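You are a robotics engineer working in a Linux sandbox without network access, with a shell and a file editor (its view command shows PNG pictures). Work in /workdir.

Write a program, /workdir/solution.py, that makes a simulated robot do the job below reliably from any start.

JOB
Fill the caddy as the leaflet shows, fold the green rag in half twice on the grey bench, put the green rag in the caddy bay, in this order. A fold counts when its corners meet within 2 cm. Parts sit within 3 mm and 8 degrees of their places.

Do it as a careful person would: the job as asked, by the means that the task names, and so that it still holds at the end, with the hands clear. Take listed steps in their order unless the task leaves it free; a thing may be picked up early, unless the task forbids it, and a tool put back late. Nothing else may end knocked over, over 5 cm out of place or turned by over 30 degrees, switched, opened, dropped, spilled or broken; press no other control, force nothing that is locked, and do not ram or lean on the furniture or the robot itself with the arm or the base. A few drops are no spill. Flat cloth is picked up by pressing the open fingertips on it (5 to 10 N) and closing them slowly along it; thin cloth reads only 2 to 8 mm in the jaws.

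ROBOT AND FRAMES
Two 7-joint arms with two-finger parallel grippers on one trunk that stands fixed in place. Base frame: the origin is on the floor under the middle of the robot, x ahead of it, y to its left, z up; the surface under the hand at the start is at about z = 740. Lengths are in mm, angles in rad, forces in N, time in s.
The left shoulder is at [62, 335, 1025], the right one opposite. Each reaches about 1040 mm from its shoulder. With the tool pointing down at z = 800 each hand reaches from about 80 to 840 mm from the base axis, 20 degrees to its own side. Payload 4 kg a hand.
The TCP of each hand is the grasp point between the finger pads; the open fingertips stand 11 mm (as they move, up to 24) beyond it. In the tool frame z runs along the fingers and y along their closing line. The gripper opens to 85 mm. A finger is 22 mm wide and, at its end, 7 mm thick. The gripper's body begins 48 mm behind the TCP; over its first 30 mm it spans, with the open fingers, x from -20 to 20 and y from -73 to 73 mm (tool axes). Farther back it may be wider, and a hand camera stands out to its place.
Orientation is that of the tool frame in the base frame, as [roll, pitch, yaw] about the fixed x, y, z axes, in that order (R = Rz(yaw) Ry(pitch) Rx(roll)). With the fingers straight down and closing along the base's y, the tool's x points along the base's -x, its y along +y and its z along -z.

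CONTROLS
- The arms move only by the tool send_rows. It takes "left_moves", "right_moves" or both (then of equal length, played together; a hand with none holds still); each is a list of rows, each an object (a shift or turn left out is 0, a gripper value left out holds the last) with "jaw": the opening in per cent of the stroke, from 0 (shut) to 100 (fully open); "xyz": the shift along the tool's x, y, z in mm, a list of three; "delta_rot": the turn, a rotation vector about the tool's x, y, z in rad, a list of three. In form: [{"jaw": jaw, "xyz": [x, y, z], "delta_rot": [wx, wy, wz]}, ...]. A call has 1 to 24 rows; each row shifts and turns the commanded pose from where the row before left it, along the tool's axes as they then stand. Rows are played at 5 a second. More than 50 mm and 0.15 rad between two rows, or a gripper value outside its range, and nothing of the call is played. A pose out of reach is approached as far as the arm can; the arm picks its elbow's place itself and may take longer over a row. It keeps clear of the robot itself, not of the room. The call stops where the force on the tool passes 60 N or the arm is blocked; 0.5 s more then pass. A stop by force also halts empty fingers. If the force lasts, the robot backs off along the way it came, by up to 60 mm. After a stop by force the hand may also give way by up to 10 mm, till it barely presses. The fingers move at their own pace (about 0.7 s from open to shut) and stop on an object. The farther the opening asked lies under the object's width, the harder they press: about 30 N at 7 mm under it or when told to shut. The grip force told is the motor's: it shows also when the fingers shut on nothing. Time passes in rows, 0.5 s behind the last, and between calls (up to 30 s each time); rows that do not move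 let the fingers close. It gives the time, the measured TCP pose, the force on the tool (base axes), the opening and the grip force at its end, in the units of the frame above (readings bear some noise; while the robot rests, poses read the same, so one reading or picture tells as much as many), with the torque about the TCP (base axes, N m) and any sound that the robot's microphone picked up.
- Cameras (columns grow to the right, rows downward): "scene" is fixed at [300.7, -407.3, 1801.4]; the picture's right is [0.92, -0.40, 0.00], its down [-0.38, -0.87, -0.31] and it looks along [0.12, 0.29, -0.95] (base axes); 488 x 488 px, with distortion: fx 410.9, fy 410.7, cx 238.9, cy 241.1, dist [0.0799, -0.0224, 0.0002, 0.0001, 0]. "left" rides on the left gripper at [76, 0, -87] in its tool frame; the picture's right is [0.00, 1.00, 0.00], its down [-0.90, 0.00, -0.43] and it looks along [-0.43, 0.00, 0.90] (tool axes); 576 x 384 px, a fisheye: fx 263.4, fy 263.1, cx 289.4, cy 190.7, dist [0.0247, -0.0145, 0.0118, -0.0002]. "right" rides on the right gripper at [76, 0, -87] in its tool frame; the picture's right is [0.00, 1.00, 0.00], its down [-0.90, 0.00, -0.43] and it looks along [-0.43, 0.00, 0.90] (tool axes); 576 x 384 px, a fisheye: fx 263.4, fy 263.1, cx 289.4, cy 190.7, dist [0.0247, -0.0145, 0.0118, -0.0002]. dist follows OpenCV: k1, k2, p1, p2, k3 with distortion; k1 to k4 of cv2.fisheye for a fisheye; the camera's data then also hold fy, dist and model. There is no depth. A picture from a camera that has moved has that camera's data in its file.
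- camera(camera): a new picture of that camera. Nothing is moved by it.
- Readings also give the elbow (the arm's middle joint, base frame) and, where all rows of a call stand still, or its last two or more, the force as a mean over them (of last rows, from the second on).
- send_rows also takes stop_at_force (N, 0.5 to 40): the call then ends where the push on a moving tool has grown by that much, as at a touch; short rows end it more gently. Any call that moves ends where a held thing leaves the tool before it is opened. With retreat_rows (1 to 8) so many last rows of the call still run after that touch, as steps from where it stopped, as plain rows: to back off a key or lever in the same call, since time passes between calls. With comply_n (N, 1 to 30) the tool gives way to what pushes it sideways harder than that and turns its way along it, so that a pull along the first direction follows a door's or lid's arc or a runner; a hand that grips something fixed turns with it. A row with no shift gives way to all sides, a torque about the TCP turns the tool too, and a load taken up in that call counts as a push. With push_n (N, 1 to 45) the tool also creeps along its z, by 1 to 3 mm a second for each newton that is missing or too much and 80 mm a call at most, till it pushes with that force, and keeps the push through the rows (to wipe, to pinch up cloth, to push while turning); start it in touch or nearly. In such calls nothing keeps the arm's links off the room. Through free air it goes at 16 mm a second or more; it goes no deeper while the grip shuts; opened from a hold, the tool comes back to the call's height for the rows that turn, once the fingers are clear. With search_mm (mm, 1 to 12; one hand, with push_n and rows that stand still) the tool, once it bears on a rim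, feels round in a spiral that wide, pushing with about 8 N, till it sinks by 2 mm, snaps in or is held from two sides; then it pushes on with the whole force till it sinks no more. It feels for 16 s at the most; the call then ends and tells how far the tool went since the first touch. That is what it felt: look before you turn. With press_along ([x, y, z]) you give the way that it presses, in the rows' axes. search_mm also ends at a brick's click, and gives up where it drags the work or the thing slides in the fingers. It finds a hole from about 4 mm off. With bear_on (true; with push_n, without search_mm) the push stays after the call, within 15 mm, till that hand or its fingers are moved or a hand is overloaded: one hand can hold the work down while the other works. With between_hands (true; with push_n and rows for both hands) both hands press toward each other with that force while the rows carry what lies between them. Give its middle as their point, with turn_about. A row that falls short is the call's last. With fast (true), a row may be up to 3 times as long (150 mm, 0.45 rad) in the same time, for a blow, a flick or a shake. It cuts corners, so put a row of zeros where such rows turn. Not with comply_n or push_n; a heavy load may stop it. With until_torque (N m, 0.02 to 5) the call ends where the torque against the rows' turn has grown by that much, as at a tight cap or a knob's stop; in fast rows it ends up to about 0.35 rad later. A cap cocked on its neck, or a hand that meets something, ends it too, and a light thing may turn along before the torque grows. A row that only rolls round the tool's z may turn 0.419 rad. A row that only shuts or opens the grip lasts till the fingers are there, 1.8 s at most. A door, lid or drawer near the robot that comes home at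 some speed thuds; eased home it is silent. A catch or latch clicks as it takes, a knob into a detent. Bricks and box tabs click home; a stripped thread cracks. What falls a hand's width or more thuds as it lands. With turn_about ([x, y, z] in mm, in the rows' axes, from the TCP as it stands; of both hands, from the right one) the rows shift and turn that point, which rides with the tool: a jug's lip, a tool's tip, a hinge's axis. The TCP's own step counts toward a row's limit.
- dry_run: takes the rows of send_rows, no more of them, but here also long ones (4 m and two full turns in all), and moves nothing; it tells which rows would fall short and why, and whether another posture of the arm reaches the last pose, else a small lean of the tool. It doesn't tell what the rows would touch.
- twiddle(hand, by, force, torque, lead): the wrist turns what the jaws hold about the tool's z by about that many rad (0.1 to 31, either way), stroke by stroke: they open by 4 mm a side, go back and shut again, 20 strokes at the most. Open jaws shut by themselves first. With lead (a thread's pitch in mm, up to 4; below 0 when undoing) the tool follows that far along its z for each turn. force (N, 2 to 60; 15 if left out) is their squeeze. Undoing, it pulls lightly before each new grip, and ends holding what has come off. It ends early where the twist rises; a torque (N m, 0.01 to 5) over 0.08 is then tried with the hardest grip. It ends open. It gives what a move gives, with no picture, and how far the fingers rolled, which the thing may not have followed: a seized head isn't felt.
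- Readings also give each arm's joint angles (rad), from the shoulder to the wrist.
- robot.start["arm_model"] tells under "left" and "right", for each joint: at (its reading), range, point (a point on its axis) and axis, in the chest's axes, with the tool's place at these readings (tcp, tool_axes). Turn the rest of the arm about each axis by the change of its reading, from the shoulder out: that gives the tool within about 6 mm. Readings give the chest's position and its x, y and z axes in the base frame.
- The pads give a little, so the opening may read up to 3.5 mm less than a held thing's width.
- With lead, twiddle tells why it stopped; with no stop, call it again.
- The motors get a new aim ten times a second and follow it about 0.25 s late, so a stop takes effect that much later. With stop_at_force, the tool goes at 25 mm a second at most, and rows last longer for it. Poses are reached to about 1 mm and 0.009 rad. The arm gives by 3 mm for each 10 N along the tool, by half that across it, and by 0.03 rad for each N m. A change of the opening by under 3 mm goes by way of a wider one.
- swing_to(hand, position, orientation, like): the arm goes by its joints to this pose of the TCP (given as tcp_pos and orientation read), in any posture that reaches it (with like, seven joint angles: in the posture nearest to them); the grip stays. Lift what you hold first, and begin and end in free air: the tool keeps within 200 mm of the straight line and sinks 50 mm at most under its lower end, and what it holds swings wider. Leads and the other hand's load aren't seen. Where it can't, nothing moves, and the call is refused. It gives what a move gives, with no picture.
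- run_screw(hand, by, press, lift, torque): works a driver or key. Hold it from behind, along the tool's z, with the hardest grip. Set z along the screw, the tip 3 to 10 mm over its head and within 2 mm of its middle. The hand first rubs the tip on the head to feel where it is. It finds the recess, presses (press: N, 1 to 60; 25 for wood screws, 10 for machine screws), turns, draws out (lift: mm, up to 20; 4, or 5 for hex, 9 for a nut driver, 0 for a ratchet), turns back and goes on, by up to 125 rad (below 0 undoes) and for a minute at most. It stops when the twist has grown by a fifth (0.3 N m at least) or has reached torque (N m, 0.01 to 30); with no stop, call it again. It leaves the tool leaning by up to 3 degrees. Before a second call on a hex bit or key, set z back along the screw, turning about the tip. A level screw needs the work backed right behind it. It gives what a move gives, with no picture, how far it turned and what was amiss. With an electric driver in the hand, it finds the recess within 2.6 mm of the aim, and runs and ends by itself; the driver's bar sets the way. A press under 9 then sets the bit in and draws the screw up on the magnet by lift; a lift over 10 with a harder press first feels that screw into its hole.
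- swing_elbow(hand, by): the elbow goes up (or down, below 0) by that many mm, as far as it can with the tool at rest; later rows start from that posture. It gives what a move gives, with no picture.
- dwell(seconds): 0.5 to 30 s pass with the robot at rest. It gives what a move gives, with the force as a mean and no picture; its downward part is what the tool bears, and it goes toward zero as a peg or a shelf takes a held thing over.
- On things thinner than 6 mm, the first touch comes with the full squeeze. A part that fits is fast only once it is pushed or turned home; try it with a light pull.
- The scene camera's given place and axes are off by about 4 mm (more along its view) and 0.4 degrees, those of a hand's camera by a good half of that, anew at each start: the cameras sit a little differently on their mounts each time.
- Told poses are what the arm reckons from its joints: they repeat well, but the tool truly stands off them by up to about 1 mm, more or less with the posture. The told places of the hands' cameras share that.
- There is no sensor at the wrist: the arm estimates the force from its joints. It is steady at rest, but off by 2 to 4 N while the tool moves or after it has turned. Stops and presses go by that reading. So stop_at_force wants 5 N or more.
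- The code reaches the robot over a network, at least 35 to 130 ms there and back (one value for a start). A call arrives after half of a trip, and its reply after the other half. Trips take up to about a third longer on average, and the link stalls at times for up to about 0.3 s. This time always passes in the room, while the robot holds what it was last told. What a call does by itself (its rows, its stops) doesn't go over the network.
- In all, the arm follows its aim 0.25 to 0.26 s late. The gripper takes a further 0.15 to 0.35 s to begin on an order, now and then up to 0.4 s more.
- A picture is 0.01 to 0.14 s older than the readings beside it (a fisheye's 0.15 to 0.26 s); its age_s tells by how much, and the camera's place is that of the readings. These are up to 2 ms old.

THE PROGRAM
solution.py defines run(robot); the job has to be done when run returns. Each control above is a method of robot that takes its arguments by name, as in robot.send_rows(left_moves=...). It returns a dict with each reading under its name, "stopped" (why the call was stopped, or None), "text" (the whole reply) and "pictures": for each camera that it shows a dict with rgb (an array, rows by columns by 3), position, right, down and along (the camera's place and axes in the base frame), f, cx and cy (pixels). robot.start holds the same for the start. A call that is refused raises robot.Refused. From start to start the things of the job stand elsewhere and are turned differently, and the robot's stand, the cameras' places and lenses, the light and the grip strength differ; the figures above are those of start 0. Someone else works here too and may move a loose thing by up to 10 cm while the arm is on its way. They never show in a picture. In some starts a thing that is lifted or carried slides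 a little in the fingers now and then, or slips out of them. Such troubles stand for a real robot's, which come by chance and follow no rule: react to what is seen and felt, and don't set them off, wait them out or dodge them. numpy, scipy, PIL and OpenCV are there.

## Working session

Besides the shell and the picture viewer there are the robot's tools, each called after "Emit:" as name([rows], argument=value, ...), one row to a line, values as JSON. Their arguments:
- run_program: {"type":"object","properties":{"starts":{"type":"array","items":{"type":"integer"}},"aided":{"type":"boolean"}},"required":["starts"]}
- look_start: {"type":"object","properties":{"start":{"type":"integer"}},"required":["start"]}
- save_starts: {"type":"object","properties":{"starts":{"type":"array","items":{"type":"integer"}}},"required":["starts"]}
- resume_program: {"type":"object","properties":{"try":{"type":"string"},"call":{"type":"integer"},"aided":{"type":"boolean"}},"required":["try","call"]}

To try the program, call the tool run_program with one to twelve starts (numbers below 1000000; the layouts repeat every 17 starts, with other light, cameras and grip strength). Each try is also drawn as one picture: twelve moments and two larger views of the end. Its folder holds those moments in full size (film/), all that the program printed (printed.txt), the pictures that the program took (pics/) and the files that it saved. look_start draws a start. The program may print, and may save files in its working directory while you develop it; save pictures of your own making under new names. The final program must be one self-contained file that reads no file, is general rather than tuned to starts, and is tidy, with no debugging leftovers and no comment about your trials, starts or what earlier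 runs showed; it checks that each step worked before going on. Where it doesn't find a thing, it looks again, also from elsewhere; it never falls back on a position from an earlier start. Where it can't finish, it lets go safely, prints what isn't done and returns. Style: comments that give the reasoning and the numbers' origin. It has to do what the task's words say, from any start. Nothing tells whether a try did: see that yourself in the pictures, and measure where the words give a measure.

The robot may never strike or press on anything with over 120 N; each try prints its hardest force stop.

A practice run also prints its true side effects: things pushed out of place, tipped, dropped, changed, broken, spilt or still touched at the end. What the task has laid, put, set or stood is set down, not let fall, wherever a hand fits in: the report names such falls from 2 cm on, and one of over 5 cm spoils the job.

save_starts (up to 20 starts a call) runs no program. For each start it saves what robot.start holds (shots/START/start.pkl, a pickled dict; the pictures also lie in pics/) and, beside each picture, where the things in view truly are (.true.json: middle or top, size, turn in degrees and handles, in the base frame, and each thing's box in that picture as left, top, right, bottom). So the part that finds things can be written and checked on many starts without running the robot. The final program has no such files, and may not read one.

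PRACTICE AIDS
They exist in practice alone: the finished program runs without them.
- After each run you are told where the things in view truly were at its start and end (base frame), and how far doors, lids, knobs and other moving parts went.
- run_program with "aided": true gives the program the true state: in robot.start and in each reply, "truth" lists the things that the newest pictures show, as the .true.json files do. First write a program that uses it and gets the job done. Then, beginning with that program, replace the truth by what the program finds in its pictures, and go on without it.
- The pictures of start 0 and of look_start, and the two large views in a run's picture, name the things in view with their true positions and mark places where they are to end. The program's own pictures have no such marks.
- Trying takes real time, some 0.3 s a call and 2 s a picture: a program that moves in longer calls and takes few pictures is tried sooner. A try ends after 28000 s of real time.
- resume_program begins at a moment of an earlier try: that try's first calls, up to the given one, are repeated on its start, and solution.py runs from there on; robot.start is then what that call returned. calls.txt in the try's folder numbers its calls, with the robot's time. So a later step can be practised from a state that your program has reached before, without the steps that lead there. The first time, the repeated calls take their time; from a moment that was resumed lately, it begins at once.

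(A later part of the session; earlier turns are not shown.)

```bash
cd /workdir; sed -n 1,330p dev/p50_rag.py
```

```text
# ---------------------------------------------------------- seeing the rag

# The rag's print: six cells a side, each a green field and then a pale line, so
# that one of any two opposite edges ends in a pale hem.
RAG, CELL, LINE = 297.0, 49.5, 7.0


def tints(view):
    """Log ratios green/red and green/blue, zero on grey things, and log brightness."""
    rgb = cv2.GaussianBlur(view.rgb.astype(np.float32), (0, 0), 0.7) + 6
    red, green, blue = np.moveaxis(np.log(rgb), 2, 0)
    a, b = green - red, green - blue
    grey = (np.abs(a) < 0.22) & (np.abs(b) < 0.25) & (rgb[..., 1] > 60)
    return a - np.median(a[grey]), b - np.median(b[grey]), green


class Corner:
    """One of the rag's own corners, with its edges ahead and back along the outline."""

    def __init__(self, p, ahead, back):
        self.p, self.ahead, self.back = p, ahead, back


class Sheet:
    """The rag as one picture shows it, mapped onto the surface under it."""

    def __init__(self, view, z=BENCH + 2):
        self.view, self.z = view, z
        self.rgb = view.rgb.astype(np.float32)
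        self.green = np.minimum(*tints(view)[:2])
        origin = np.array([100.0, -600.0, z])
        x, y = np.meshgrid(np.arange(900.0), np.arange(1400.0), indexing="ij")
        green = self.read(self.green, origin + np.dstack([x, y, 0 * x]))
        core = cv2.erode((green > 0.14).astype(np.uint8), np.ones((9, 9))) > 0
        if core.sum() < 800:
            raise Trouble("the rag is not in view")
        self.level = float(np.median(green[core]))
        mask = cv2.morphologyEx((green > 0.45 * self.level).astype(np.uint8), cv2.MORPH_OPEN,
                                np.ones((3, 3)))
        mask = cv2.morphologyEx(mask, cv2.MORPH_CLOSE,  # bridges the pale lines
                                cv2.getStructuringElement(cv2.MORPH_ELLIPSE, (21, 21)))
        line = max(cv2.findContours(mask, cv2.RETR_EXTERNAL, cv2.CHAIN_APPROX_NONE)[0],
                   key=cv2.contourArea)
        self.area = cv2.contourArea(line)
        self.origin, self.mask = origin, cv2.drawContours(0 * mask, [line], 0, 1, -1)
        rows, columns = np.nonzero(self.mask[::2, ::2])
        self.points = origin + 2.0 * np.column_stack([rows, columns, 0 * rows])
        self.middle = self.points.mean(0)
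        ring = ndimage.gaussian_filter1d(line[:, 0, ::-1].astype(float), 1.5, axis=0, mode="wrap")
        if cv2.contourArea(ring.astype(np.float32), True) < 0:
            ring = ring[::-1]
        ring = np.vstack([ring, ring[:1]])
        run = np.append(0, np.cumsum(np.linalg.norm(np.diff(ring, axis=0), axis=1)))
        at = np.arange(0, run[-1], 2.0)  # anticlockwise, a point every 2 mm
        self.outline = origin + np.column_stack([np.interp(at, run, ring[:, 0]),
                                                 np.interp(at, run, ring[:, 1]), 0 * at])

    def read(self, image, points):
        return sample(image, self.view.project(points))

    def profile(self, image, p, u, steps, half_width):
        """Values at p + steps * u, as the median over a band across u."""
        across = np.arange(-half_width, half_width + 1, 2.0)[:, None, None] * np.cross(UP, u)
        return np.median(self.read(image, p + np.asarray(steps)[:, None] * u + across), axis=0)

    def along(self, i):
        return self.outline[np.asarray(i) % len(self.outline)]

    def end(self, u):
        """The farthest point along u, and the way into the cloth from there."""
        p = self.outline[np.argmax(self.outline @ u)]
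        near = self.points[np.linalg.norm(self.points - p, axis=1) < 55]
        return p, unit(near.mean(0) - p)

    def corners(self):
        """Square bends of the outline where the print starts as it does at an edge."""
        def edge(i, j):
            points = self.along(np.arange(i, j, np.sign(j - i)))
            _, spread, axes = np.linalg.svd(points - points.mean(0), full_matrices=False)
            way = axes[0] * np.sign(axes[0] @ (points[-1] - points[0]))
            return points.mean(0), way, spread[1] / np.sqrt(len(points))

        def cell(p, u, v):
            g = self.profile(self.green, p + 22 * u, v, np.arange(64.0), 15)
            return (min(g[6:35].min(), g[55:].max()) - g[39:52].min()) / max(np.median(g[6:35]), 0.05)

        i = np.arange(len(self.outline))
        a, b = self.along(i + 12) - self.outline, self.along(i - 12) - self.outline
        inner = np.arctan2(np.cross(a, b)[:, 2], (a * b).sum(1)) % (2 * np.pi)
        found = []
        for k in i[(inner == ndimage.minimum_filter1d(inner, 15, mode="wrap")) & (inner < 2.1)]:
            (p, u, bent_u), (q, v, bent_v) = edge(k + 3, k + 26), edge(k - 3, k - 26)
            if abs(u @ v) > 0.35 or max(bent_u, bent_v) > 2.2:
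                continue
            p = p + u * np.linalg.solve(np.column_stack([u, -v])[:2], (q - p)[:2])[0]
            if min(cell(p, u, v), cell(p, v, u)) > 0.35 and norm(p - self.outline[k]) < 9:
                found.append(Corner(p, u, v))
        return found

    def covers(self, points):
        return sample(self.mask, (np.asarray(points) - self.origin)[..., 1::-1]) > 0

    def runs(self):
        """Stretches of the outline that follow a thread, as (first, last) index.

        There the pale lines meet the outline squarely and a cell apart.
        """
        count = len(self.outline)
        i = np.arange(count)
        tangent = self.along(i + 8) - self.along(i - 8)
        tangent /= np.linalg.norm(tangent, axis=1)[:, None]
        depth = np.arange(5, 34, 4.0)[:, None]
        bands = np.array([self.read(self.green, self.outline[:, None] + depth * way[:, None])
                          for way in np.cross(UP, tangent) + np.multiply.outer([0, -0.17, 0.17], tangent)])
        pale, field = bands.max(2).min(0), np.median(bands[0], axis=1)
        beside = np.minimum(np.roll(field, 7), np.roll(field, -7))
        lines = i[(pale == ndimage.minimum_filter1d(pale, 21, mode="wrap")) & (pale < 0.72 * beside)
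                  & (beside > 0.6 * self.level)]

        def linked(a, b):
            chord = self.along(b) - self.along(a)
            return (abs(norm(chord) - CELL) < 9 and (b - a) % count < 32
                    and min(unit(chord) @ tangent[a], unit(chord) @ tangent[b]) > 0.95)

        def reach(a, step):
            beyond = self.along(a + step * np.arange(26)) - self.along(a)
            straight = np.abs(np.cross(beyond, tangent[a % count])[:, 2]) < 4 + np.arange(26) / 8
            return a + step * (np.argmin(np.append(straight, False)) - 1)

        links = {a: b for a, b in zip(lines, np.roll(lines, -1)) if linked(a, b)}
        found = []
        for first in set(links) - set(links.values()):
            last = first
            while last in links:
                last = links[last]
            found.append((reach(first, -1), reach(first + (last - first) % count, 1)))
        return found

    def paleness(self, points):
        return np.clip(1 - self.read(self.green, points) / self.level, 0, 1)

    def crossings(self):
        """Where two pale lines cross on smooth cloth, as (place, heading of one line)."""
        def shifted(image, by):
            return cv2.warpAffine(image, np.array([[1, 0, -by[1] / 2], [0, 1, -by[0] / 2]]), image.shape)

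        steps = np.arange(-260, 260, 2.0)
        grid = self.middle + np.dstack([*np.meshgrid(steps, steps, indexing="ij"), np.zeros((260, 260))])
        pale = self.paleness(grid)
        angles, scores = np.arange(12) * np.pi / 24, []
        for angle in angles:
            ways = [heading(angle + k * np.pi / 2) for k in range(4)]
            arms = [np.mean([shifted(pale, r * u) for r in (7, 11, 15, 19)], axis=0) for u in ways]
            fields = [shifted(pale, 15 * (u + np.cross(UP, u))) for u in ways]
            scores.append(np.min(arms, axis=0) - np.max(fields, axis=0))
        best = np.max(scores, axis=0)
        peaks = (best == ndimage.maximum_filter(best, 15)) & (best > 0.17)
        return list(zip(grid[peaks], angles[np.argmax(scores, axis=0)[peaks]]))

    def line_length(self, p, u):
        """How far a pale line runs on from p, about along u, between green fields."""
        steps, lengths = np.arange(7, 44.0, 2)[:, None], []
        for slant in np.linspace(-0.2, 0.2, 9):
            way = unit(u + slant * np.cross(UP, u))
            line, a, b = (self.paleness(p + steps * way + k * np.cross(UP, way)) for k in (0, 11, -11))
            lengths.append(5 + 2 * np.argmin(np.append(line - np.maximum(a, b) > 0.1, False)))
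        return max(lengths)

    def threads(self):
        """Pairs of places on one pale line of one layer, with room for a pinch at each."""
        def onward(i, u):
            for j, (q, angle) in enumerate(crossings):
                step = q - crossings[i][0]
                if (abs(norm(step) - CELL) < 8 and unit(step) @ u > 0.95
                        and np.cos(4 * (angle_of(step) - angle)) > 0.5
                        and min(self.line_length(crossings[i][0], unit(step)),
                                self.line_length(q, -unit(step))) > 28):
                    return j, unit(step)
            return None, None

        def place(p, out):
            if min(self.line_length(p, way * np.cross(UP, out)) for way in (1, -1)) < 33:
                return None
            return p + np.clip(self.line_length(p, out) - 19, 0, 20) * out

        crossings, found = self.crossings(), []
        for (i, (p, angle)), k in itertools.product(enumerate(crossings), range(4)):
            u = heading(angle + k * np.pi / 2)
            first = place(p, -u)
            j, u = onward(i, u) if first is not None else (None, None)
            while j is not None:
                last = place(crossings[j][0], u)
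                if last is not None and i < j:
                    found.append((first, last))
                j, u = onward(j, u)
        return found

    def inset(self, i, step, ridge):
        """The first place from outline point i on where a pinch has both fingers on the cloth."""
        inward = np.cross(UP, ridge)
        fingers = np.array([way * 26 * inward + x * ridge for way in (-1, 1) for x in (-8, 8)])
        for k in range(9, 40):
            p = self.along(i + step * k) + 32 * inward
            if self.covers(p + fingers).all():
                return p
        return None

    def pale_line(self, p, u, within=9):
        """The middle of the pale line that crosses the way u near p, or None."""
        steps = np.arange(-within - 6, within + 6.1, 0.5)
        g = ndimage.gaussian_filter1d(self.profile(self.green, p, u, steps, 14), 3)
        k = int(np.argmin(g))
        if abs(steps[k]) > within or g[k] > 0.72 * min(g[:k].max(), g[k:].max()):
            return None
        return p + steps[k] * u

    def border(self, p, u, half_width=14):
        """Where the green ends on the way u from p, a point within 40 mm of that edge."""
        steps = np.arange(-40, 40, 0.5)
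        g = self.profile(self.green, p, u, steps, half_width)
        green = np.nonzero(g > 0.62 * self.level)[0]
        if not len(green):
            raise Trouble("the rag's edge is not where its outline is")
        return p + steps[green.max()] * u

    def hem(self, a, b):
        """Width of pale cloth outside the green along the edge a to b, in line widths."""
        u, steps = np.cross(unit(b - a), UP), np.arange(-56, 19.0)
        starts = [self.border(p, u) for p in np.linspace(a, b, 14)[2:-2]]
        rgb = np.median([self.profile(self.rgb, p, u, steps, 14) for p in starts], axis=0)
        green, bench = rgb[26:46].mean(0), rgb[-5:].mean(0)
        pale = rgb[:22][np.argmax(rgb[:22, 0])]
        shares = np.linalg.lstsq(np.column_stack([pale - bench, green - bench]), (rgb - bench).T,
                                 rcond=None)[0][0]
        return float(shares[55:65].sum() / max(shares[:22].sum(), 1.0))

    def rectangle(self):
        """Middle, long axis, the two side lengths and the share of it that is green."""
        middle, size, angle = cv2.minAreaRect(self.outline[:, :2].astype(np.float32))
        axis = heading(np.radians(angle) + (np.pi / 2 if size[1] > size[0] else 0))
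        return at_height(middle, self.z), axis, max(size), min(size), self.area / np.prod(size)

    def midline(self, first, last):
        """Ends of the middle line that runs beside a stretch of the outline.

        None unless that is a whole free edge and the cloth is flat to well beyond
        the line: full width, and the printed lines at their pitch.
        """
        edge = self.along(np.arange(first + 8, last - 7))
        e = unit(edge[-20:].mean(0) - edge[:20].mean(0))
        n = np.cross(UP, e)
        local = (self.points - edge.mean(0)) @ np.column_stack([e, n])
        low, high = np.percentile(local[(local[:, 1] > 20) & (local[:, 1] < 200), 0], [0.5, 99.5])
        covered = ((local > [low, 0]) & (local < [high, 235])).all(1).sum() * 4 / ((high - low) * 235)
        if abs(high - low - (RAG - LINE)) > 13 or covered < 0.93 or last - first < 125:
            return None
        a, b = (edge.mean(0) + x * e for x in (low, high))
        hem = self.hem(a, b) > 0.45
        ends = []
        for corner, out in ((a, -e), (b, e)):
            p = self.border(corner - 27 * out, -n) - LINE / 2 * n
            for _ in range(3):
                p = self.pale_line(p + CELL * n, n, 6)
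                if p is None:
                    return None
            # The middle is one border of the third line: the one away from the hem.
            ends.append(self.border(p + 20 * n, out, 10) - n * (20 + (LINE if hem else -LINE) / 2))
        return ends if abs(norm(ends[1] - ends[0]) - (RAG - LINE)) < 14 else None


# -------------------------------------------------------- handling the rag

class Hold:
    """A grip on cloth at a point of the bench; what is gripped stands along `ridge`.

    As a pinch, both fingertips slide and raise a pleat. As a scoop, the finger
    on the side `scoop` slides on the bench and turns the cloth's edge up against
    the other one, which pins all layers down.
    """

    def __init__(self, hand, p, ridge, width=48.0, tilt=np.zeros(3), scoop=None, thickness=0.0):
        self.hand, self.p, self.width, self.scoop = hand, at_height(p, BENCH), width, scoop
        side = angle_of(ridge)
        self.side = side + np.pi * (abs(wrap(side - hand.bearing(p))) > 2.5)
        if scoop is not None:  # tipped so that both fingers touch at once
            tilt = tilt + toward(-scoop, thickness / width)
        self.leaning = {"along": self.side, "tilt": tilt}

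        def place(R):
            lean = R[2, 0]  # a leaning fingertip touches with a corner, 11 mm off its middle
            touch = R @ [-11 * np.clip(lean / 0.15, -1, 1), 0, finger_length(width)]
            return self.p + UP * (4 + thickness / 2) - touch

        self.tcp, self.R = hand.least_lean(place, self.side, **self.leaning)

    @property
    def pose(self):
        return self.tcp, self.R, self.width

    def closing(self, count):
        rows = [{"jaw": 100 * w / Hand.STROKE} for w in np.linspace(self.width, 0, count + 1)]
        rows += [{"jaw": 0}, {"jaw": 0}]
        if self.scoop is not None:  # the hand follows, a row late as the fingers are
            for row in rows[2:-1]:
                row["xyz"] = (self.R.T @ -self.scoop * self.width / 2 / count).tolist()
        return rows


class RagWork:
    """Spreads the rag, folds it twice and lays it in the bay.

    A fold is made by pinching the flat cloth on its middle line and lifting it:
    the halves hang side by side, and are laid down trailing. So the pleat of the
    pinch becomes the crease, and the corners are never touched.
    """

    PLEAT = 24.0  # half of a pinch's opening stands between the pads
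    ONE_LAYER, TWO_LAYERS = 1.4, 3.9  # least jaw readings: the cloth squeezes to 1.1 mm

    def __init__(self, rig, site):
        self.rig, self.site = rig, site
        self.left, self.right = rig.hands
        # The free part of the bench, left of the caddy and not too near the left shoulder.
        self.near = max(site.front + 45, 345)
        self.low, self.high = site.caddy_left(), site.left
        self.mid = min(self.low + 235, (self.low + self.high) / 2 + 5)

    # -- moves
```

```bash
cd /workdir; sed -n 330,600p dev/p50_rag.py; cat dev/t_rag.py dev/dbg.py dev/dbg_rag.py
```

```text
    # -- moves

    def away(self, hand):
        """The goal that takes the right hand out of the left one's view."""
        return hand.tip_at(np.array([self.near + 60, self.low - 170, 1050]), 0.6)

    def see(self, x, distance):
        """Look down on the free part of the bench with the left hand's camera."""
        left, right = self.left, self.right
        view = left.aim(np.array([self.near + x, self.mid, BENCH]), distance, 0.0)
        self.rig.go({hand: [hand.tip_at(at_height(hand.tip, max(hand.tip[2], 930)), jaw=60), goal]
                     for hand, goal in ((left, view), (right, self.away(right)))}, touching=["bench"])
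        self.rig.wait(0.5)
        return Sheet(left.look())

    def take(self, *holds, push=7, count=10):
        """Close on the cloth and lift it a little; gives the least that the jaws then read."""
        rig = self.rig
        rig.go({h.hand: [h.hand.tip_at(h.p + 220 * UP, h.side, jaw=h.width, tilt=h.leaning["tilt"]),
                         h.hand.tip_at(h.p + 30 * UP, h.side, **h.leaning),
                         Goal(h.tcp, h.R, speed=60)] for h in holds}, touching=["bench"])
        rig.send({h.hand: [{"jaw": 100 * h.width / Hand.STROKE}] * 3 for h in holds}, push_n=push)
        rig.send({h.hand: h.closing(count) for h in holds}, push_n=push)
        self.rise([h.hand for h in holds], 18, 70)
        rig.send({h.hand: [{"jaw": 0}] for h in holds})
        return min(hold.hand.width for hold in holds)

    def rise(self, hands, by, speed=150):
        self.rig.go({hand: [Goal(hand.p + by * UP, speed=speed)] for hand in hands}, touching=["bench"])

    def let_go(self, *hands, sweep=None):
        """Open and rise; a sweep first tips the standing crease over."""
        self.rig.send({hand: [{"jaw": 30 if sweep is not None else 45}] for hand in hands})
        shift = 2 * UP + (0 if sweep is None else 40 * sweep)
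        self.rig.go({hand: [Goal(hand.p + shift, speed=80), Goal(hand.p + shift + 70 * UP)]
                     for hand in hands}, touching=["bench"])

    def shake(self, *hands):
        """Jerk what hangs, so that folds which cling by friction drop."""
        steps = [-110 * UP, 110 * UP] * 3 + [0 * UP]
        self.rig.send({hand: [{"xyz": (hand.R.T @ step).tolist()} for step in steps] for hand in hands},
                      fast=True)

    @staticmethod
    def apart(span):
        """The lean that keeps the hands' bodies clear of each other at a span."""
        return float(np.interp(span, [90, 200], [0.36, 0.0]))

    def abreast(self, span, *places):
        """Both hands, `span` apart across the robot, through (x, height, speed)."""
        mid = max(self.mid, self.low + 60 + span / 2)
        self.rig.go({hand: [hand.tip_at(np.array([x, mid + way * span / 2, BENCH + z]), np.pi / 2, speed,
                                        tilt=toward(-way * LEFT, self.apart(span)))
                            for x, z, speed in places]
                     for hand, way in ((self.left, 1), (self.right, -1))}, touching=["bench"])

    def lay_out(self, hang, start, shake=False):
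        """Lift what both hands hold, draw it taut and lay it down trailing.

        The hands go forward a little faster than down, so that the lower edge
        is drawn back flat as it lands.
        """
        rig, left, right = self.rig, self.left, self.right
        span = norm(left.tip - right.tip) - 10
        self.rise(rig.hands, 70)
        self.abreast(span, (start + 70 * shake, hang + 55 + 80 * shake, 180))
        pull = [{"xyz": (left.R.T @ LEFT * 10).tolist()}] * int((390 - span) / 10 + 1)
        taut = rig.send({left: pull}, stop_at_force=5.5)
        span = norm(left.tip - right.tip) - 7
        if not taut or min(left.width, right.width) < 0.6:
            raise Trouble("the rag slipped")
        if shake:
            self.abreast(span - 10, (start + 70, hang + 135, 150))
            self.shake(left, right)
        self.abreast(span, (start - 15, hang + 40, 150))
        rig.wait(1.0)
        self.abreast(span, (start - 5, hang + 15, 120), (start + hang + 30, 13, 120))

    def on_bench(self, p):
        return p[0] > self.site.front + 25 and p[1] < self.high - 25

    def across(self, a, b, **kind):
        """Holds for both hands at two points, with the ridge on their line."""
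        a, b = sorted((a, b), key=lambda p: -p[1])
        e, lean = unit(a - b), self.apart(norm(a - b))
        if e[1] < 0.45 or norm(a - b) < 90 or not (self.on_bench(a) and self.on_bench(b)):
            raise Blocked("the two places do not suit the hands")
        return (Hold(self.left, a, e, tilt=toward(-e, lean), **kind),
                Hold(self.right, b, e, tilt=toward(e, lean), **kind))

    # -- spreading

    def draw_out(self, sheet, attempt):
        """Hang the heap from one of its ends and lay it out across the robot."""
        left = self.left
        ways = [heading(2.4 * (attempt + k)) for k in range(8)]  # a new end each time
        for p, inward in map(sheet.end, ways):
            with contextlib.suppress(Blocked):
                if self.on_bench(p + 32 * inward):
                    width = self.take(Hold(left, p + 32 * inward, inward))
                    break
        else:
            raise Trouble("no end of the rag can be taken")
        if width < self.ONE_LAYER:
            raise Trouble("the pinch missed the rag")
        # The rag hangs up to 350 mm long; on a narrow bench it is laid askew.
        way = heading(np.arcsin(np.clip((self.high - self.low - 80) / 350, 0.5, 0.98)))
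        end = np.array([self.near + 50 + 340 * way[0], min(self.mid + 160, self.high - 50), BENCH])
        over = np.array([self.near + 110, self.mid, BENCH + 450])
        left.go(left.tip_at(left.tip + 30 * UP + 30 * unit(over - left.tip), speed=100),
                left.tip_at(at_height(over, 940)), left.tip_at(over, angle_of(way)), touching=["bench"])
        self.shake(left)
        left.go(left.tip_at(end - 330 * way + 375 * UP))
        self.rig.wait(0.8)
        left.go(left.tip_at(end - 310 * way + 310 * UP), left.tip_at(end + 25 * UP, speed=150))
        self.let_go(left)

    def choices(self, sheet):
        """Pairs of places to hang the rag from, the best first, with a mark.

        Hung from one thread, the cloth falls into square flaps and shows a whole
        edge; hung from a whole edge, it is flat.
        """
        corners, found = sheet.corners(), []
        for first, last in sheet.runs():
            ends = sheet.along([first, last])
            e = unit(ends[1] - ends[0])
            a, b = sheet.inset(first, 1, e), sheet.inset(last, -1, e)
            if a is not None and b is not None:
                own = sum(norm(corner.p - end) < 15 for corner in corners for end in ends)
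                found.append(((b - a) @ e + 60 * own, a, b))
        for angle in (1.57, 1.1, 2.0):
            (p, u), (q, v) = sheet.end(heading(angle)), sheet.end(-heading(angle))
            if norm(p - q) > 200:
                found.append((110 + norm(p - q) / 20, p + 34 * u, q + 34 * v))
        return sorted(found, key=lambda choice: -choice[0])

    def rehang(self, sheet, least):
        """Hang the rag from the best two places that the hands can take, if any."""
        for mark, a, b in self.choices(sheet):
            if mark > least:
                try:
                    width = self.take(*self.across(a, b))
                except Blocked:
                    continue
                if width < self.ONE_LAYER:
                    raise Trouble("a pinch missed the rag")
                self.lay_out(245, self.near, shake=True)
                self.let_go(self.left, self.right)
                return mark
        return None

    def spread(self):
        """Work the rag flat; gives the holds on its middle line."""
        vain = 0
        for attempt in range(30):
            try:
                sheet = self.see(165, 510)
                for run in sheet.runs():
                    ends = run[1] - run[0] > 125 and sheet.midline(*run)
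                    if ends:
                        with contextlib.suppress(Blocked):
                            return self.middle_holds(*ends)
                # Three hangings in a row that bared no long edge: start afresh.
                mark = self.rehang(sheet, 100 if vain < 3 else 200)
                if mark is None:
                    self.draw_out(sheet, attempt)
                vain = vain + 1 if mark is not None and mark < 200 else 0
            except Trouble as trouble:
                self.recover(trouble)
        raise Trouble("the rag could not be spread")

    def recover(self, trouble):
        """Set down whatever the hands hold, on the free part of the bench."""
        print("rag:", trouble)
        rig = self.rig
        high = [hand for hand in rig.hands if 0.5 < hand.width < 15 and hand.tip[2] > BENCH + 60]
        for hand in rig.hands:
            if hand not in high:
                hand.grip(45)
        with contextlib.suppress(Trouble):
            if len(high) == 2:
                self.abreast(norm(self.left.tip - self.right.tip) - 10, (self.near + 230, 20, 150))
            elif high:
                hand, way = high[0], high[0] is self.left
                down = np.array([self.near + 200, self.mid + (90 if way else -90), BENCH + 30])
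                hand.go(hand.tip_at(at_height(down, hand.tip[2]) - 120 * AHEAD), hand.tip_at(down, speed=150))
        for hand in high:
            hand.grip(45)

    # -- folding

    def middle_holds(self, a, b):
        e = unit(b - a)
        # The half that lands first goes round the outside of the bend and comes
        # out some mm short, so it is given that much more.
        shift = np.cross(UP, e) * np.sign(np.cross(UP, e)[0]) * -FIRST_SHIFT
        return self.across(a + 20 * e + shift, b - 20 * e + shift)

    def fold_once(self, holds):
        if self.take(*holds) < self.ONE_LAYER:
            raise Trouble("the middle line was missed")
        self.lay_half(RAG / 2 - self.PLEAT)

    def lay_half(self, hang):
        self.lay_out(hang, self.near + 30)
        self.let_go(self.left, self.right, sweep=AHEAD)

    def half(self):
        """The once-folded rag: sheet, middle, and the way along the crease."""
        sheet = self.see(135, 330)
        middle, axis, long, short, filled = sheet.rectangle()
        if not (RAG - 20 < long < RAG + 10 and RAG / 2 - 16 < short < RAG / 2 + 11 and filled > 0.9):
            raise Trouble(f"the first fold came out {long:.0f} by {short:.0f} mm")
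        return sheet, middle, axis * np.sign(axis[1])

    def lay_trailing(self, start, way, hang, side, roll=0.0, drag=60):
        """Lay what hangs from the left hand down along a way; its lower edge lands at start."""
        left = self.left

        def goal(forward, height, tipped, speed=110):
            return left.tip_at(start + forward * way + height * UP, side, speed, along=side,
                               tilt=toward(-way, tipped))

        left.go(goal(-15, hang + 35, 0, 180))
        self.rig.wait(1.0)
        left.go(goal(-8, hang + 10, 0), goal(drag / 2, hang - 12, roll / 4),
                goal(drag + hang - 5, 14, roll), touching=["bench"])

    def fold_again(self):
        """Fold the half across; the pinch has to take both of its layers."""
        left = self.left
        for _ in range(8):
            sheet, middle, e = self.half()
            n = np.cross(e, UP)
            edges = [sheet.border(middle + way * RAG / 2 * e - 20 * n, way * e, 40) for way in (1, -1)]
            hems = [sheet.hem(p - way * 45 * n, p + way * 45 * n) for p, way in zip(edges, (-1, 1))]
            p = np.mean(edges, axis=0) + 20 * n + e * LINE / 2 * np.sign(hems[0] - hems[1])
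            hold = Hold(left, p - SECOND_SHIFT * e + SECOND_IN * n, n, width=SECOND_W)
            if self.take(hold, push=SECOND_PUSH, count=SECOND_N) > self.TWO_LAYERS:
                hang = (RAG - hold.width) / 2 + 6
                left.go(left.tip_at(at_height(left.tip, BENCH + hang + 35), speed=100), touching=["bench"])
                if left.width > self.TWO_LAYERS - 0.5:
                    self.lay_trailing(np.array([p[0], self.mid - 130, BENCH]), LEFT, hang, 0.0, SECOND_ROLL)
                    self.let_go(left, sweep=LEFT)
                    return
                raise Trouble("the lower layer slipped out")
            self.let_go(left)
            self.relay_half()
        raise Trouble("the pinch took the upper layer alone")

    def relay_half(self):
        """Hang the half from its crease again, which takes out a pleat across it."""
        sheet = self.see(135, 330)
        ends = []
        for way in (1, -1):
            p = sheet.end(unit(AHEAD + way * LEFT))[0] - 26 * way * LEFT
            ends.append(sheet.border(p, AHEAD))
        n = np.cross(unit(ends[0] - ends[1]), UP)
        holds = self.across(*(p - 6 * n for p in ends), scoop=n, thickness=4.0)
        if self.take(*holds, push=5, count=12) < self.ONE_LAYER:
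            raise Trouble("the crease was missed")
        self.lay_half(RAG / 2 - 28)

    def quarter(self):
        sheet = self.see(135, 300)
        middle, axis, long, short, filled = sheet.rectangle()
        if not (short > RAG / 2 - 20 and long < RAG / 2 + 14 and filled > 0.88):
            raise Trouble(f"the second fold came out {long:.0f} by {short:.0f} mm")
        return sheet, middle, axis
_rng=np.random.default_rng()
FIRST_SHIFT=float(_rng.choice([2,4])); SECOND_SHIFT=float(_rng.choice([2,4])); SECOND_IN=float(_rng.choice([0,12])); SECOND_W=float(_rng.choice([48,60])); SECOND_PUSH=9; SECOND_N=20; SECOND_ROLL=0.7
class Site:
    def __init__(s,rig):
        c=T(rig,'paint caddy'); b=None
        b=T(rig,'grey bench')
        if b is None:
            rig.left.look(); rig.right.look(); b=T(rig,'grey bench')
        top=b['top'] if b else [725,-120]
        s.front,s.left=top[0]-415,top[1]+620; s.c=c; a=np.radians(c['yaw']); o=at_height(c['centre'],740)
        rm=rig.room.solids; rm['bench']=[Box([top[0],top[1],700],[830,1240,40])]; rm['caddy']=[Box(o,[330,210,34],a)]
        P=lambda x,y:o+heading(a)*x+heading(a+np.pi/2)*y
        rm['bottles']=[Rod(P(-138,y),UP,84,13) for y in(-66,0,66)]; rm['brush']=[Rod(P(-57,-6),UP,147,5)]
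        l=T(rig,'paint caddy leaflet')
        if l: rm['leaflet']=[Box(at_height(l['centre'],740),l['size'],np.radians(l['yaw']))]
    def caddy_left(s):
        a=np.radians(s.c['yaw']); return s.c['centre'][1]+165*abs(np.sin(a))+105*abs(np.cos(a))
def prep(rig):
    for h,y in ((rig.left,300),(rig.right,-300)):
        h.go(h.tip_at(np.array([450,y,1060.]),0.0))
        q=h.posture(h.p,h.R)
        if np.abs(q-h.q).max()>0.8: note(rig,'swing',h.q); rig.call('swing_to',hand=h.name,position=h.p.tolist(),orientation=h.read('orientation').tolist(),like=q.tolist())
def run(robot):
    rig=Rig(robot)
    try:
        prep(rig); rig.left.look(); site=Site(rig); w=RagWork(rig,site)
        note(rig,'zone',w.near,w.low,w.high,'VAR',FIRST_SHIFT,SECOND_SHIFT,SECOND_IN,SECOND_W)
        old=w.see
        def see(x,d):
            sheet=old(x,d)
            if rig.readings['clock']>400 and d>400: raise KeyboardInterrupt
            return sheet
        w.see=see
        w.fold_once(w.spread()); w.fold_again(); w.quarter()
    except Trouble as e: note(rig,'TROUBLE',e)
    except KeyboardInterrupt: note(rig,'TIME')
    except Exception: print(_tb.format_exc()[-900:])


# ---- development hooks (not part of the final program)
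import time as _time, pickle as _pickle, json as _json, traceback as _tb
_T0=_time.time()
np.set_printoptions(precision=1,suppress=True,linewidth=200)
_N=[0]; _K=[0]; _TRUTH={}
_oldcall=Rig.call
_LOG=open('log.jsonl','w'); _OUT=open('out.txt','w'); _print=print
def print(*a,**k): _print(*a,file=_OUT,flush=True)
def _call(self,control,**a):
    _N[0]+=1
    rep=_oldcall(self,control,**a)
    for t in rep.get('truth') or []: _TRUTH[t['name']]=t
    if rep.get('stopped') and 'as was asked' not in rep['stopped']: print(f'  !{_N[0]} STOP',rep['stopped'][:160])
    if control=='send_rows':
        extra=[k+': '+str(v) for k,v in rep.items() if not k.startswith(('head pan','left_','right_','chest','truth','pictures','text','stopped','clock')) and 'joints allow' not in k and not k.startswith(('stop','hardest'))]
        if extra: print(f'  !{_N[0]}',[e.replace('approached as far as the arm can','').replace('(1 is at the shoulder)','')[:200] for e in extra])
    rec={k:v for k,v in rep.items() if k not in('pictures','text')}
    rec['n']=_N[0]; rec['control']=control; rec['real']=round(_time.time()-_T0,1)
    rec['args']={k:v for k,v in a.items() if not k.endswith('_moves')}
    if control=='camera':
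        _K[0]+=1; _pickle.dump((rep['pictures'][a['camera']],rep.get('truth'),{k:v for k,v in rep.items() if k.startswith(('left_','right_'))}),open(f"v{_K[0]:03d}_{_N[0]}{a['camera'][0]}.pkl",'wb'))
    _LOG.write(_json.dumps(rec,default=str)+'\n'); _LOG.flush()
    return rep
Rig.call=_call
def T(rig,name):
    for t in rig.readings.get('truth') or []: _TRUTH[t['name']]=t
    return _TRUTH.get(name)
def note(rig,*a): print(f"[{_N[0]} v{_K[0]} t={rig.readings['clock']:.0f}]",*a)
def corners(rig):
    t=T(rig,'green rag'); return np.array(t['own_corners']) if t else None
def spread4(rig):
    c=corners(rig); d=np.linalg.norm(c[:,None,:2]-c[None,:,:2],axis=2); o=np.argsort(c[:,2]); r=(c-c.mean(0)).round().astype(int)
    return f"max {d.max():.0f} x {r[:,0].tolist()} y {r[:,1].tolist()} z {(c[:,2]-740).astype(int).tolist()}"
def hook(cls,name,after=None,before=None):
    old=getattr(cls,name)
    def new(self,*a,**k):
        if before: before(self,*a,**k)
        r=old(self,*a,**k)
        if after: after(self,r,*a,**k)
        return r
    setattr(cls,name,new)
def _take(s,r,*holds,**k):
    c=corners(s.rig); out=[]
    for h in holds:
        w=h.hand.width
        d=np.linalg.norm(c-h.hand.tip,axis=1); out.append(f"{h.hand.name[0].upper()} w{w} c{d.argmin()}@{d.min():.0f} l{np.arccos(-h.R[2,2]):.2f}")
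    note(s.rig,'take',*out)
hook(RagWork,'take',_take)
hook(RagWork,'lay_out',lambda s,r,hang,start,**k: note(s.rig,f'laid z{(corners(s.rig)[:,2]-740).astype(int).tolist()} span {norm(s.left.tip-s.right.tip):.0f} open {T(s.rig,"green rag")["lies_open"]}',s.left.width,s.right.width))
hook(RagWork,'draw_out',before=lambda s,*a: note(s.rig,'draw_out'))
def _half(s,r):
    c=corners(s.rig); o=np.argsort(c[:,1]); out=[]
    top=s.__dict__.get('_near')
    for i,j in (o[:2],o[2:]):
        if top is not None and j in top: i,j=j,i
        out.append((c[i]-c[j])[:2].astype(int).tolist())
    note(s.rig,'HALF top-bottom',out,'z',(c[:,2]-740).astype(int).tolist(),np.round(r[0].rectangle()[2:],2))
hook(RagWork,'half',_half)
def _once(s,holds):
    ends=[h.p for h in holds]
    c=corners(s.rig); o=np.argsort(c[:,0])[:2]; s._near=list(o); e=unit(ends[1]-ends[0]); n=np.cross(UP,e); n*=np.sign(n[0])
    note(s.rig,'FOLD1 line at',sorted(round(float((ends[np.argmin([norm(p-c[i]) for p in ends])]-c[i])@n),1) for i in o),'z',(c[:,2]-740).astype(int).tolist())
hook(RagWork,'fold_once',before=_once)
def _hang(s,hands):
    c=corners(s.rig); return np.sort(hands[0].tip[2]-c[:,2]).astype(int).tolist()
def _sh0(s,*hands): s.rig.wait(0.6); s._h0=_hang(s,hands)
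def _sh1(s,r,*hands): s.rig.wait(0.6); note(s.rig,'  shake',s._h0,_hang(s,hands))
hook(RagWork,'shake',_sh1,_sh0)
hook(RagWork,'rehang',lambda s,r,sheet,least: r is not None and note(s.rig,'  was mark',round(r),'of',[round(c[0]) for c in s.choices(sheet)][:3]))
hook(RagWork,'lay_trailing',lambda s,r,*a,**k: note(s.rig,'trailed',s.left.width,spread4(s.rig)),lambda s,*a,**k: note(s.rig,'hanging',s.left.width,spread4(s.rig)))
hook(RagWork,'quarter',lambda s,r: note(s.rig,'QUARTER',np.round(r[0].rectangle()[2:],2),spread4(s.rig)))
```

```bash
cd /workdir; for f in dev/env.py dev/util.py dev/fake.py dev/mk.sh dev/var.sh tmp/so.py tmp/lg2.py tmp/rr.py tmp/vv.py; do echo "#### $f"; cat $f; done; ls runs | tail -30; df -h /workdir | tail -1
```

```text
#### dev/env.py
import sys; sys.path.insert(0,'/workdir/dev')
from util import *
import contextlib, time
for _f in sorted(glob.glob('/workdir/dev/p[2-9]0_*.py')): exec(compile(open(_f).read(),_f,'exec'))
np.set_printoptions(precision=1,suppress=True,linewidth=220)
def load(f):
    x=pickle.load(open(f,'rb')); return View(x[0]),{t['name']:t for t in x[1] or []}
class Fake:
    class Refused(Exception): pass
    def __init__(s,k=0): s.start=start(k)
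#### dev/util.py
import sys,json,pickle,glob,os
sys.path.insert(0,'/workdir/dev')
from p10_geom import *
from PIL import Image
def loadpic(path):
    path=path.replace('.png','').replace('.json','')
    d=json.load(open(path+'.json')); d['rgb']=np.array(Image.open(path+'.png').convert('RGB')); return d
def start(s): return pickle.load(open(f'/workdir/shots/{s}/start.pkl','rb'))
def truth(s):
    th={}
    for c in ['scene','left','right']:
        for t in json.load(open(f'/workdir/shots/{s}/pics/000_{c}.true.json'))['things']: th[t['name']]=t
    return th
def save(a,name='a'): Image.fromarray(np.clip(a,0,255).astype(np.uint8)).save(f'/workdir/tmp/{name}.png')
def grid(ims,cols):
    H=max(a.shape[0] for a in ims);W=max(a.shape[1] for a in ims)
    M=np.zeros(((len(ims)+cols-1)//cols*H,cols*W,3),np.uint8)
    for i,a in enumerate(ims):
        if a.ndim==2: a=np.dstack([a]*3)
        M[i//cols*H:i//cols*H+a.shape[0],i%cols*W:i%cols*W+a.shape[1]]=np.clip(a,0,255)
    return M
def label(a,t,pos=(3,12),col=(255,255,0)):
    cv2.putText(a,str(t),pos,0,0.45,(0,0,0),3);cv2.putText(a,str(t),pos,0,0.45,col,1); return a
def plane(v,o,ex,ey,xs,ys):
    X,Y=np.meshgrid(xs,ys); P=np.asarray(o)+X[...,None]*np.asarray(ex)+Y[...,None]*np.asarray(ey)
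    return sample(v.rgb,v.project(P))
#### dev/fake.py
import sys,os,pickle,glob,numpy as np
sys.path.insert(0,'/workdir/dev'); import util
from scipy.spatial.transform import Rotation
class FakeRobot:
    """kinematics only; pictures come from a list of saved files"""
    class Refused(Exception): pass
    def __init__(s,ns,k,pics):
        s.ns=ns; s.start=util.start(k); s.truth=[t for t in pickle.load(open('/workdir/tmp/lay.pkl','rb'))[k].values()]; s.start['truth']=s.truth
        s.r={k:v for k,v in s.start.items() if k not in('pictures','arm_model')}; s.pics=list(pics); s.rig=ns['Rig'](s); s.held=2.6
    def out(s,**k): return {**s.r,'stopped':None,'text':'','pictures':{},**k}
    def dwell(s,seconds): s.r['clock']+=seconds; return s.out()
    def swing_to(s,hand,position,orientation,like): s.r[hand+'_joint angles']=like; return s.out()
    def camera(s,camera):
        x=pickle.load(open(s.pics.pop(0) if len(s.pics)>1 else s.pics[0],'rb')); 
        if isinstance(x,tuple): s.r['truth']=x[1]+[t for t in s.truth if t['name'] not in [a['name'] for a in x[1]]]
        return s.out(pictures={camera:x[0] if isinstance(x,tuple) else x})
    def send_rows(s,stop_at_force=None,fast=False,**a):
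        for h in s.rig.hands:
            rows=a.get(h.name+'_moves') or []; n=h.name; assert len(rows)<=24
            if stop_at_force: rows=rows[:2]
            p=np.array(s.r[n+'_tcp_pos']); R=Rotation.from_euler('xyz',s.r[n+'_orientation']).as_matrix(); q=np.array(s.r[n+'_joint angles'])
            for row in rows:
                d=np.array(row.get('xyz',[0,0,0.])); w=np.array(row.get('delta_rot',[0,0,0.])); assert np.linalg.norm(d)<=50*(1+2*fast) and np.linalg.norm(w)<=.15*(1+2*fast),row
                p=p+R@d; R=R@Rotation.from_rotvec(w).as_matrix()
                if 'jaw' in row: assert 0<=row['jaw']<=100; s.r[n+'_gripper_width']=max(row['jaw']*.85,s.held)
            if rows:
                q2=h.posture(p,R); q=q if q2 is None else q2
                s.r.update({n+'_tcp_pos':p.tolist(),n+'_orientation':Rotation.from_matrix(R).as_euler('xyz').tolist(),n+'_joint angles':q.tolist(),n+'_elbow':h.arm.forward(q)[2][3].tolist()})
        s.r['clock']+=.2*max(len(a.get(k) or []) for k in('left_moves','right_moves'))+.5
        return s.out(stopped='as was asked' if stop_at_force else None)
def go(k,pics):
    os.makedirs('/workdir/tmp/fk',exist_ok=True); os.chdir('/workdir/tmp/fk'); ns={}
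    exec(compile(open('/workdir/solution.py').read(),'/workdir/solution.py','exec'),ns)
    ns['run'](FakeRobot(ns,k,[glob.glob('/workdir/runs/'+p+'*')[0] for p in pics])); print(open('out.txt').read())
if __name__=='__main__': go(int(sys.argv[1]),sys.argv[2:])
#### dev/mk.sh
#!/bin/bash
cd /workdir/dev; cat "$@" > ../solution.py; python3 -c "import ast;ast.parse(open('/workdir/solution.py').read())"
#### dev/var.sh
cd /workdir/dev; echo "VAR=$1" > var.py; shift; ./mk.sh p10_geom.py p20_motion.py dbg.py arm.py var.py "$@"
#### tmp/so.py
import sys,glob,re
for d in sorted(glob.glob(f'/workdir/runs/{sys.argv[1]}_start*'),key=lambda d:int(d.split('start')[1])):
    if len(sys.argv)>2 and d.split('start')[1] not in sys.argv[2:]: continue
    out=[]
    for l in open(d+'/out.txt'):
        l=l.strip(); m=re.match(r'\[(\d+) v(\d+) t=(\d+)\]\s*(.*)',l); b=m.group(4) if m else l
        if b.startswith('zone'): out.append('VAR'+b.split('VAR')[1]); continue
        if b.startswith('draw_out'): continue
        if b.startswith('take'): out.append(f"\n v{m.group(2)} #{m.group(1)} "+re.sub(r' l0\.00','',b[5:]))
        elif b.startswith('shake'):
            a=re.findall(r'\[.*?\]',b); out.append('sh'+'>'.join(str(eval(x)[-1]) for x in a))
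        elif b.startswith('laid'): out.append(re.sub(r'laid z\[.*?\] span (\d+) open (\S+).*',r's\1 open \2',b))
        elif b.startswith('was mark'): out.append(b[4:].replace('mark ','m').replace(' of ',''))
        else: out.append(b[:170]+(f' t={m.group(3)}' if m and b[:4] in('FOLD','TIME','QUAR','TROU') else ''))
    print('==',d.split('start')[1],' | '.join(out))
#### tmp/lg2.py
import json,sys,numpy as np
np.set_printoptions(precision=0,suppress=True,linewidth=200)
run,a,b=sys.argv[1],int(sys.argv[2]),int(sys.argv[3]); cor=len(sys.argv)>4
last={}
for l in open(f'/workdir/runs/{run}/log.jsonl'):
    r=json.loads(l); last.update(r)
    if a<=r['n']<=b:
        t=[t for t in r.get('truth') or [] if t['name']=='green rag']
        c=np.array(t[0]['own_corners']).astype(int).tolist() if t and cor else ''
        ex={k:str(v)[:170] for k,v in r.items() if not k.startswith(('left_','right_','chest','truth','n','control','real','args','clock','stop','hardest','camera'))}
        print(r['n'],r['control'][:4],np.array(last['left_tcp_pos']),np.array(last['right_tcp_pos']),c,ex or '')
#### tmp/rr.py
import sys; sys.path.insert(0,'/workdir/dev')
from env import *
def draw(f,S=1.7,H=118):
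    x=pickle.load(open(f,'rb')); v=View(x[0] if isinstance(x,tuple) else x); t={a['name']:a for a in x[1] or []} if isinstance(x,tuple) else {}
    try: s=Sheet(v)
    except Trouble: return np.zeros((2*H,2*H,3),np.uint8)
    m=s.middle; im=plane(v,m,-LEFT,-AHEAD,np.arange(-H,H)*S,np.arange(-H,H)*S).copy(); U=lambda q:(int(H-(q-m)[1]/S),int(H-(q-m)[0]/S))
    if 'green rag' in t:
        for i,p in enumerate(t['green rag']['own_corners']): cv2.circle(im,U(v.on_plane(v.project(p),742)),3,(255,0,0),1)
    for c in s.corners(): cv2.circle(im,U(c.p),6,(255,0,255),1)
    for a,b in s.runs():
        cv2.polylines(im,[np.array([U(p) for p in s.along(np.arange(a,b+1))])],False,(0,0,255),1); e=unit(s.along(b)-s.along(a))
        for p in (s.inset(a,1,e),s.inset(b,-1,e)):
            pass
    for p,a in s.crossings(): cv2.circle(im,U(p),2,(0,0,0),-1)
    for a,b in sorted(s.threads(),key=lambda t:-norm(t[0]-t[1]))[:3]:
        if norm(a-b)>85: cv2.line(im,U(a),U(b),(255,120,0),2)
    return label(im,f.split('/')[-2].split('start')[1]+' '+os.path.basename(f)[:-4])
if __name__=='__main__':
    ims=[]
    for a in sys.argv[2:]:
        run,ks=a.split(':')
        fs=sorted(glob.glob(f'/workdir/runs/{run}/v*l.pkl')) if ks=='all' else [glob.glob(f'/workdir/runs/{run}/v{int(k):03d}_*.pkl')[0] for k in ks.split(',')]
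        ims+=[draw(f) for f in fs]
    save(grid(ims,int(sys.argv[1])))
#### tmp/vv.py
import sys; sys.path.insert(0,'/workdir/dev')
from env import *
ims=[]
for a in sys.argv[2:]:
    run,ks=a.split(':')
    for k in ks.split(','):
        f=glob.glob(f'/workdir/runs/{run}/v{int(k):03d}_*.pkl')[0]
        v,t=load(f); im=cv2.resize(v.rgb,None,fx=.66,fy=.66,interpolation=cv2.INTER_AREA)
        ims.append(label(im.copy(),run[4:]+' '+os.path.basename(f)))
save(grid(ims,int(sys.argv[1])))
018_start15
019_start15
020_start15
021_start15
022_start15
023_start15
024_start15
025_start0
025_start1
025_start10
025_start13
025_start15
025_start16
025_start2
025_start3
025_start4
025_start6
025_start8
025_start9
026_start10
027_start0
027_start1
027_start11
027_start12
027_start2
027_start3
027_start5
027_start7
027_start8
027_start9
/dev/vda        252G  2.3G   79G   3% /
```

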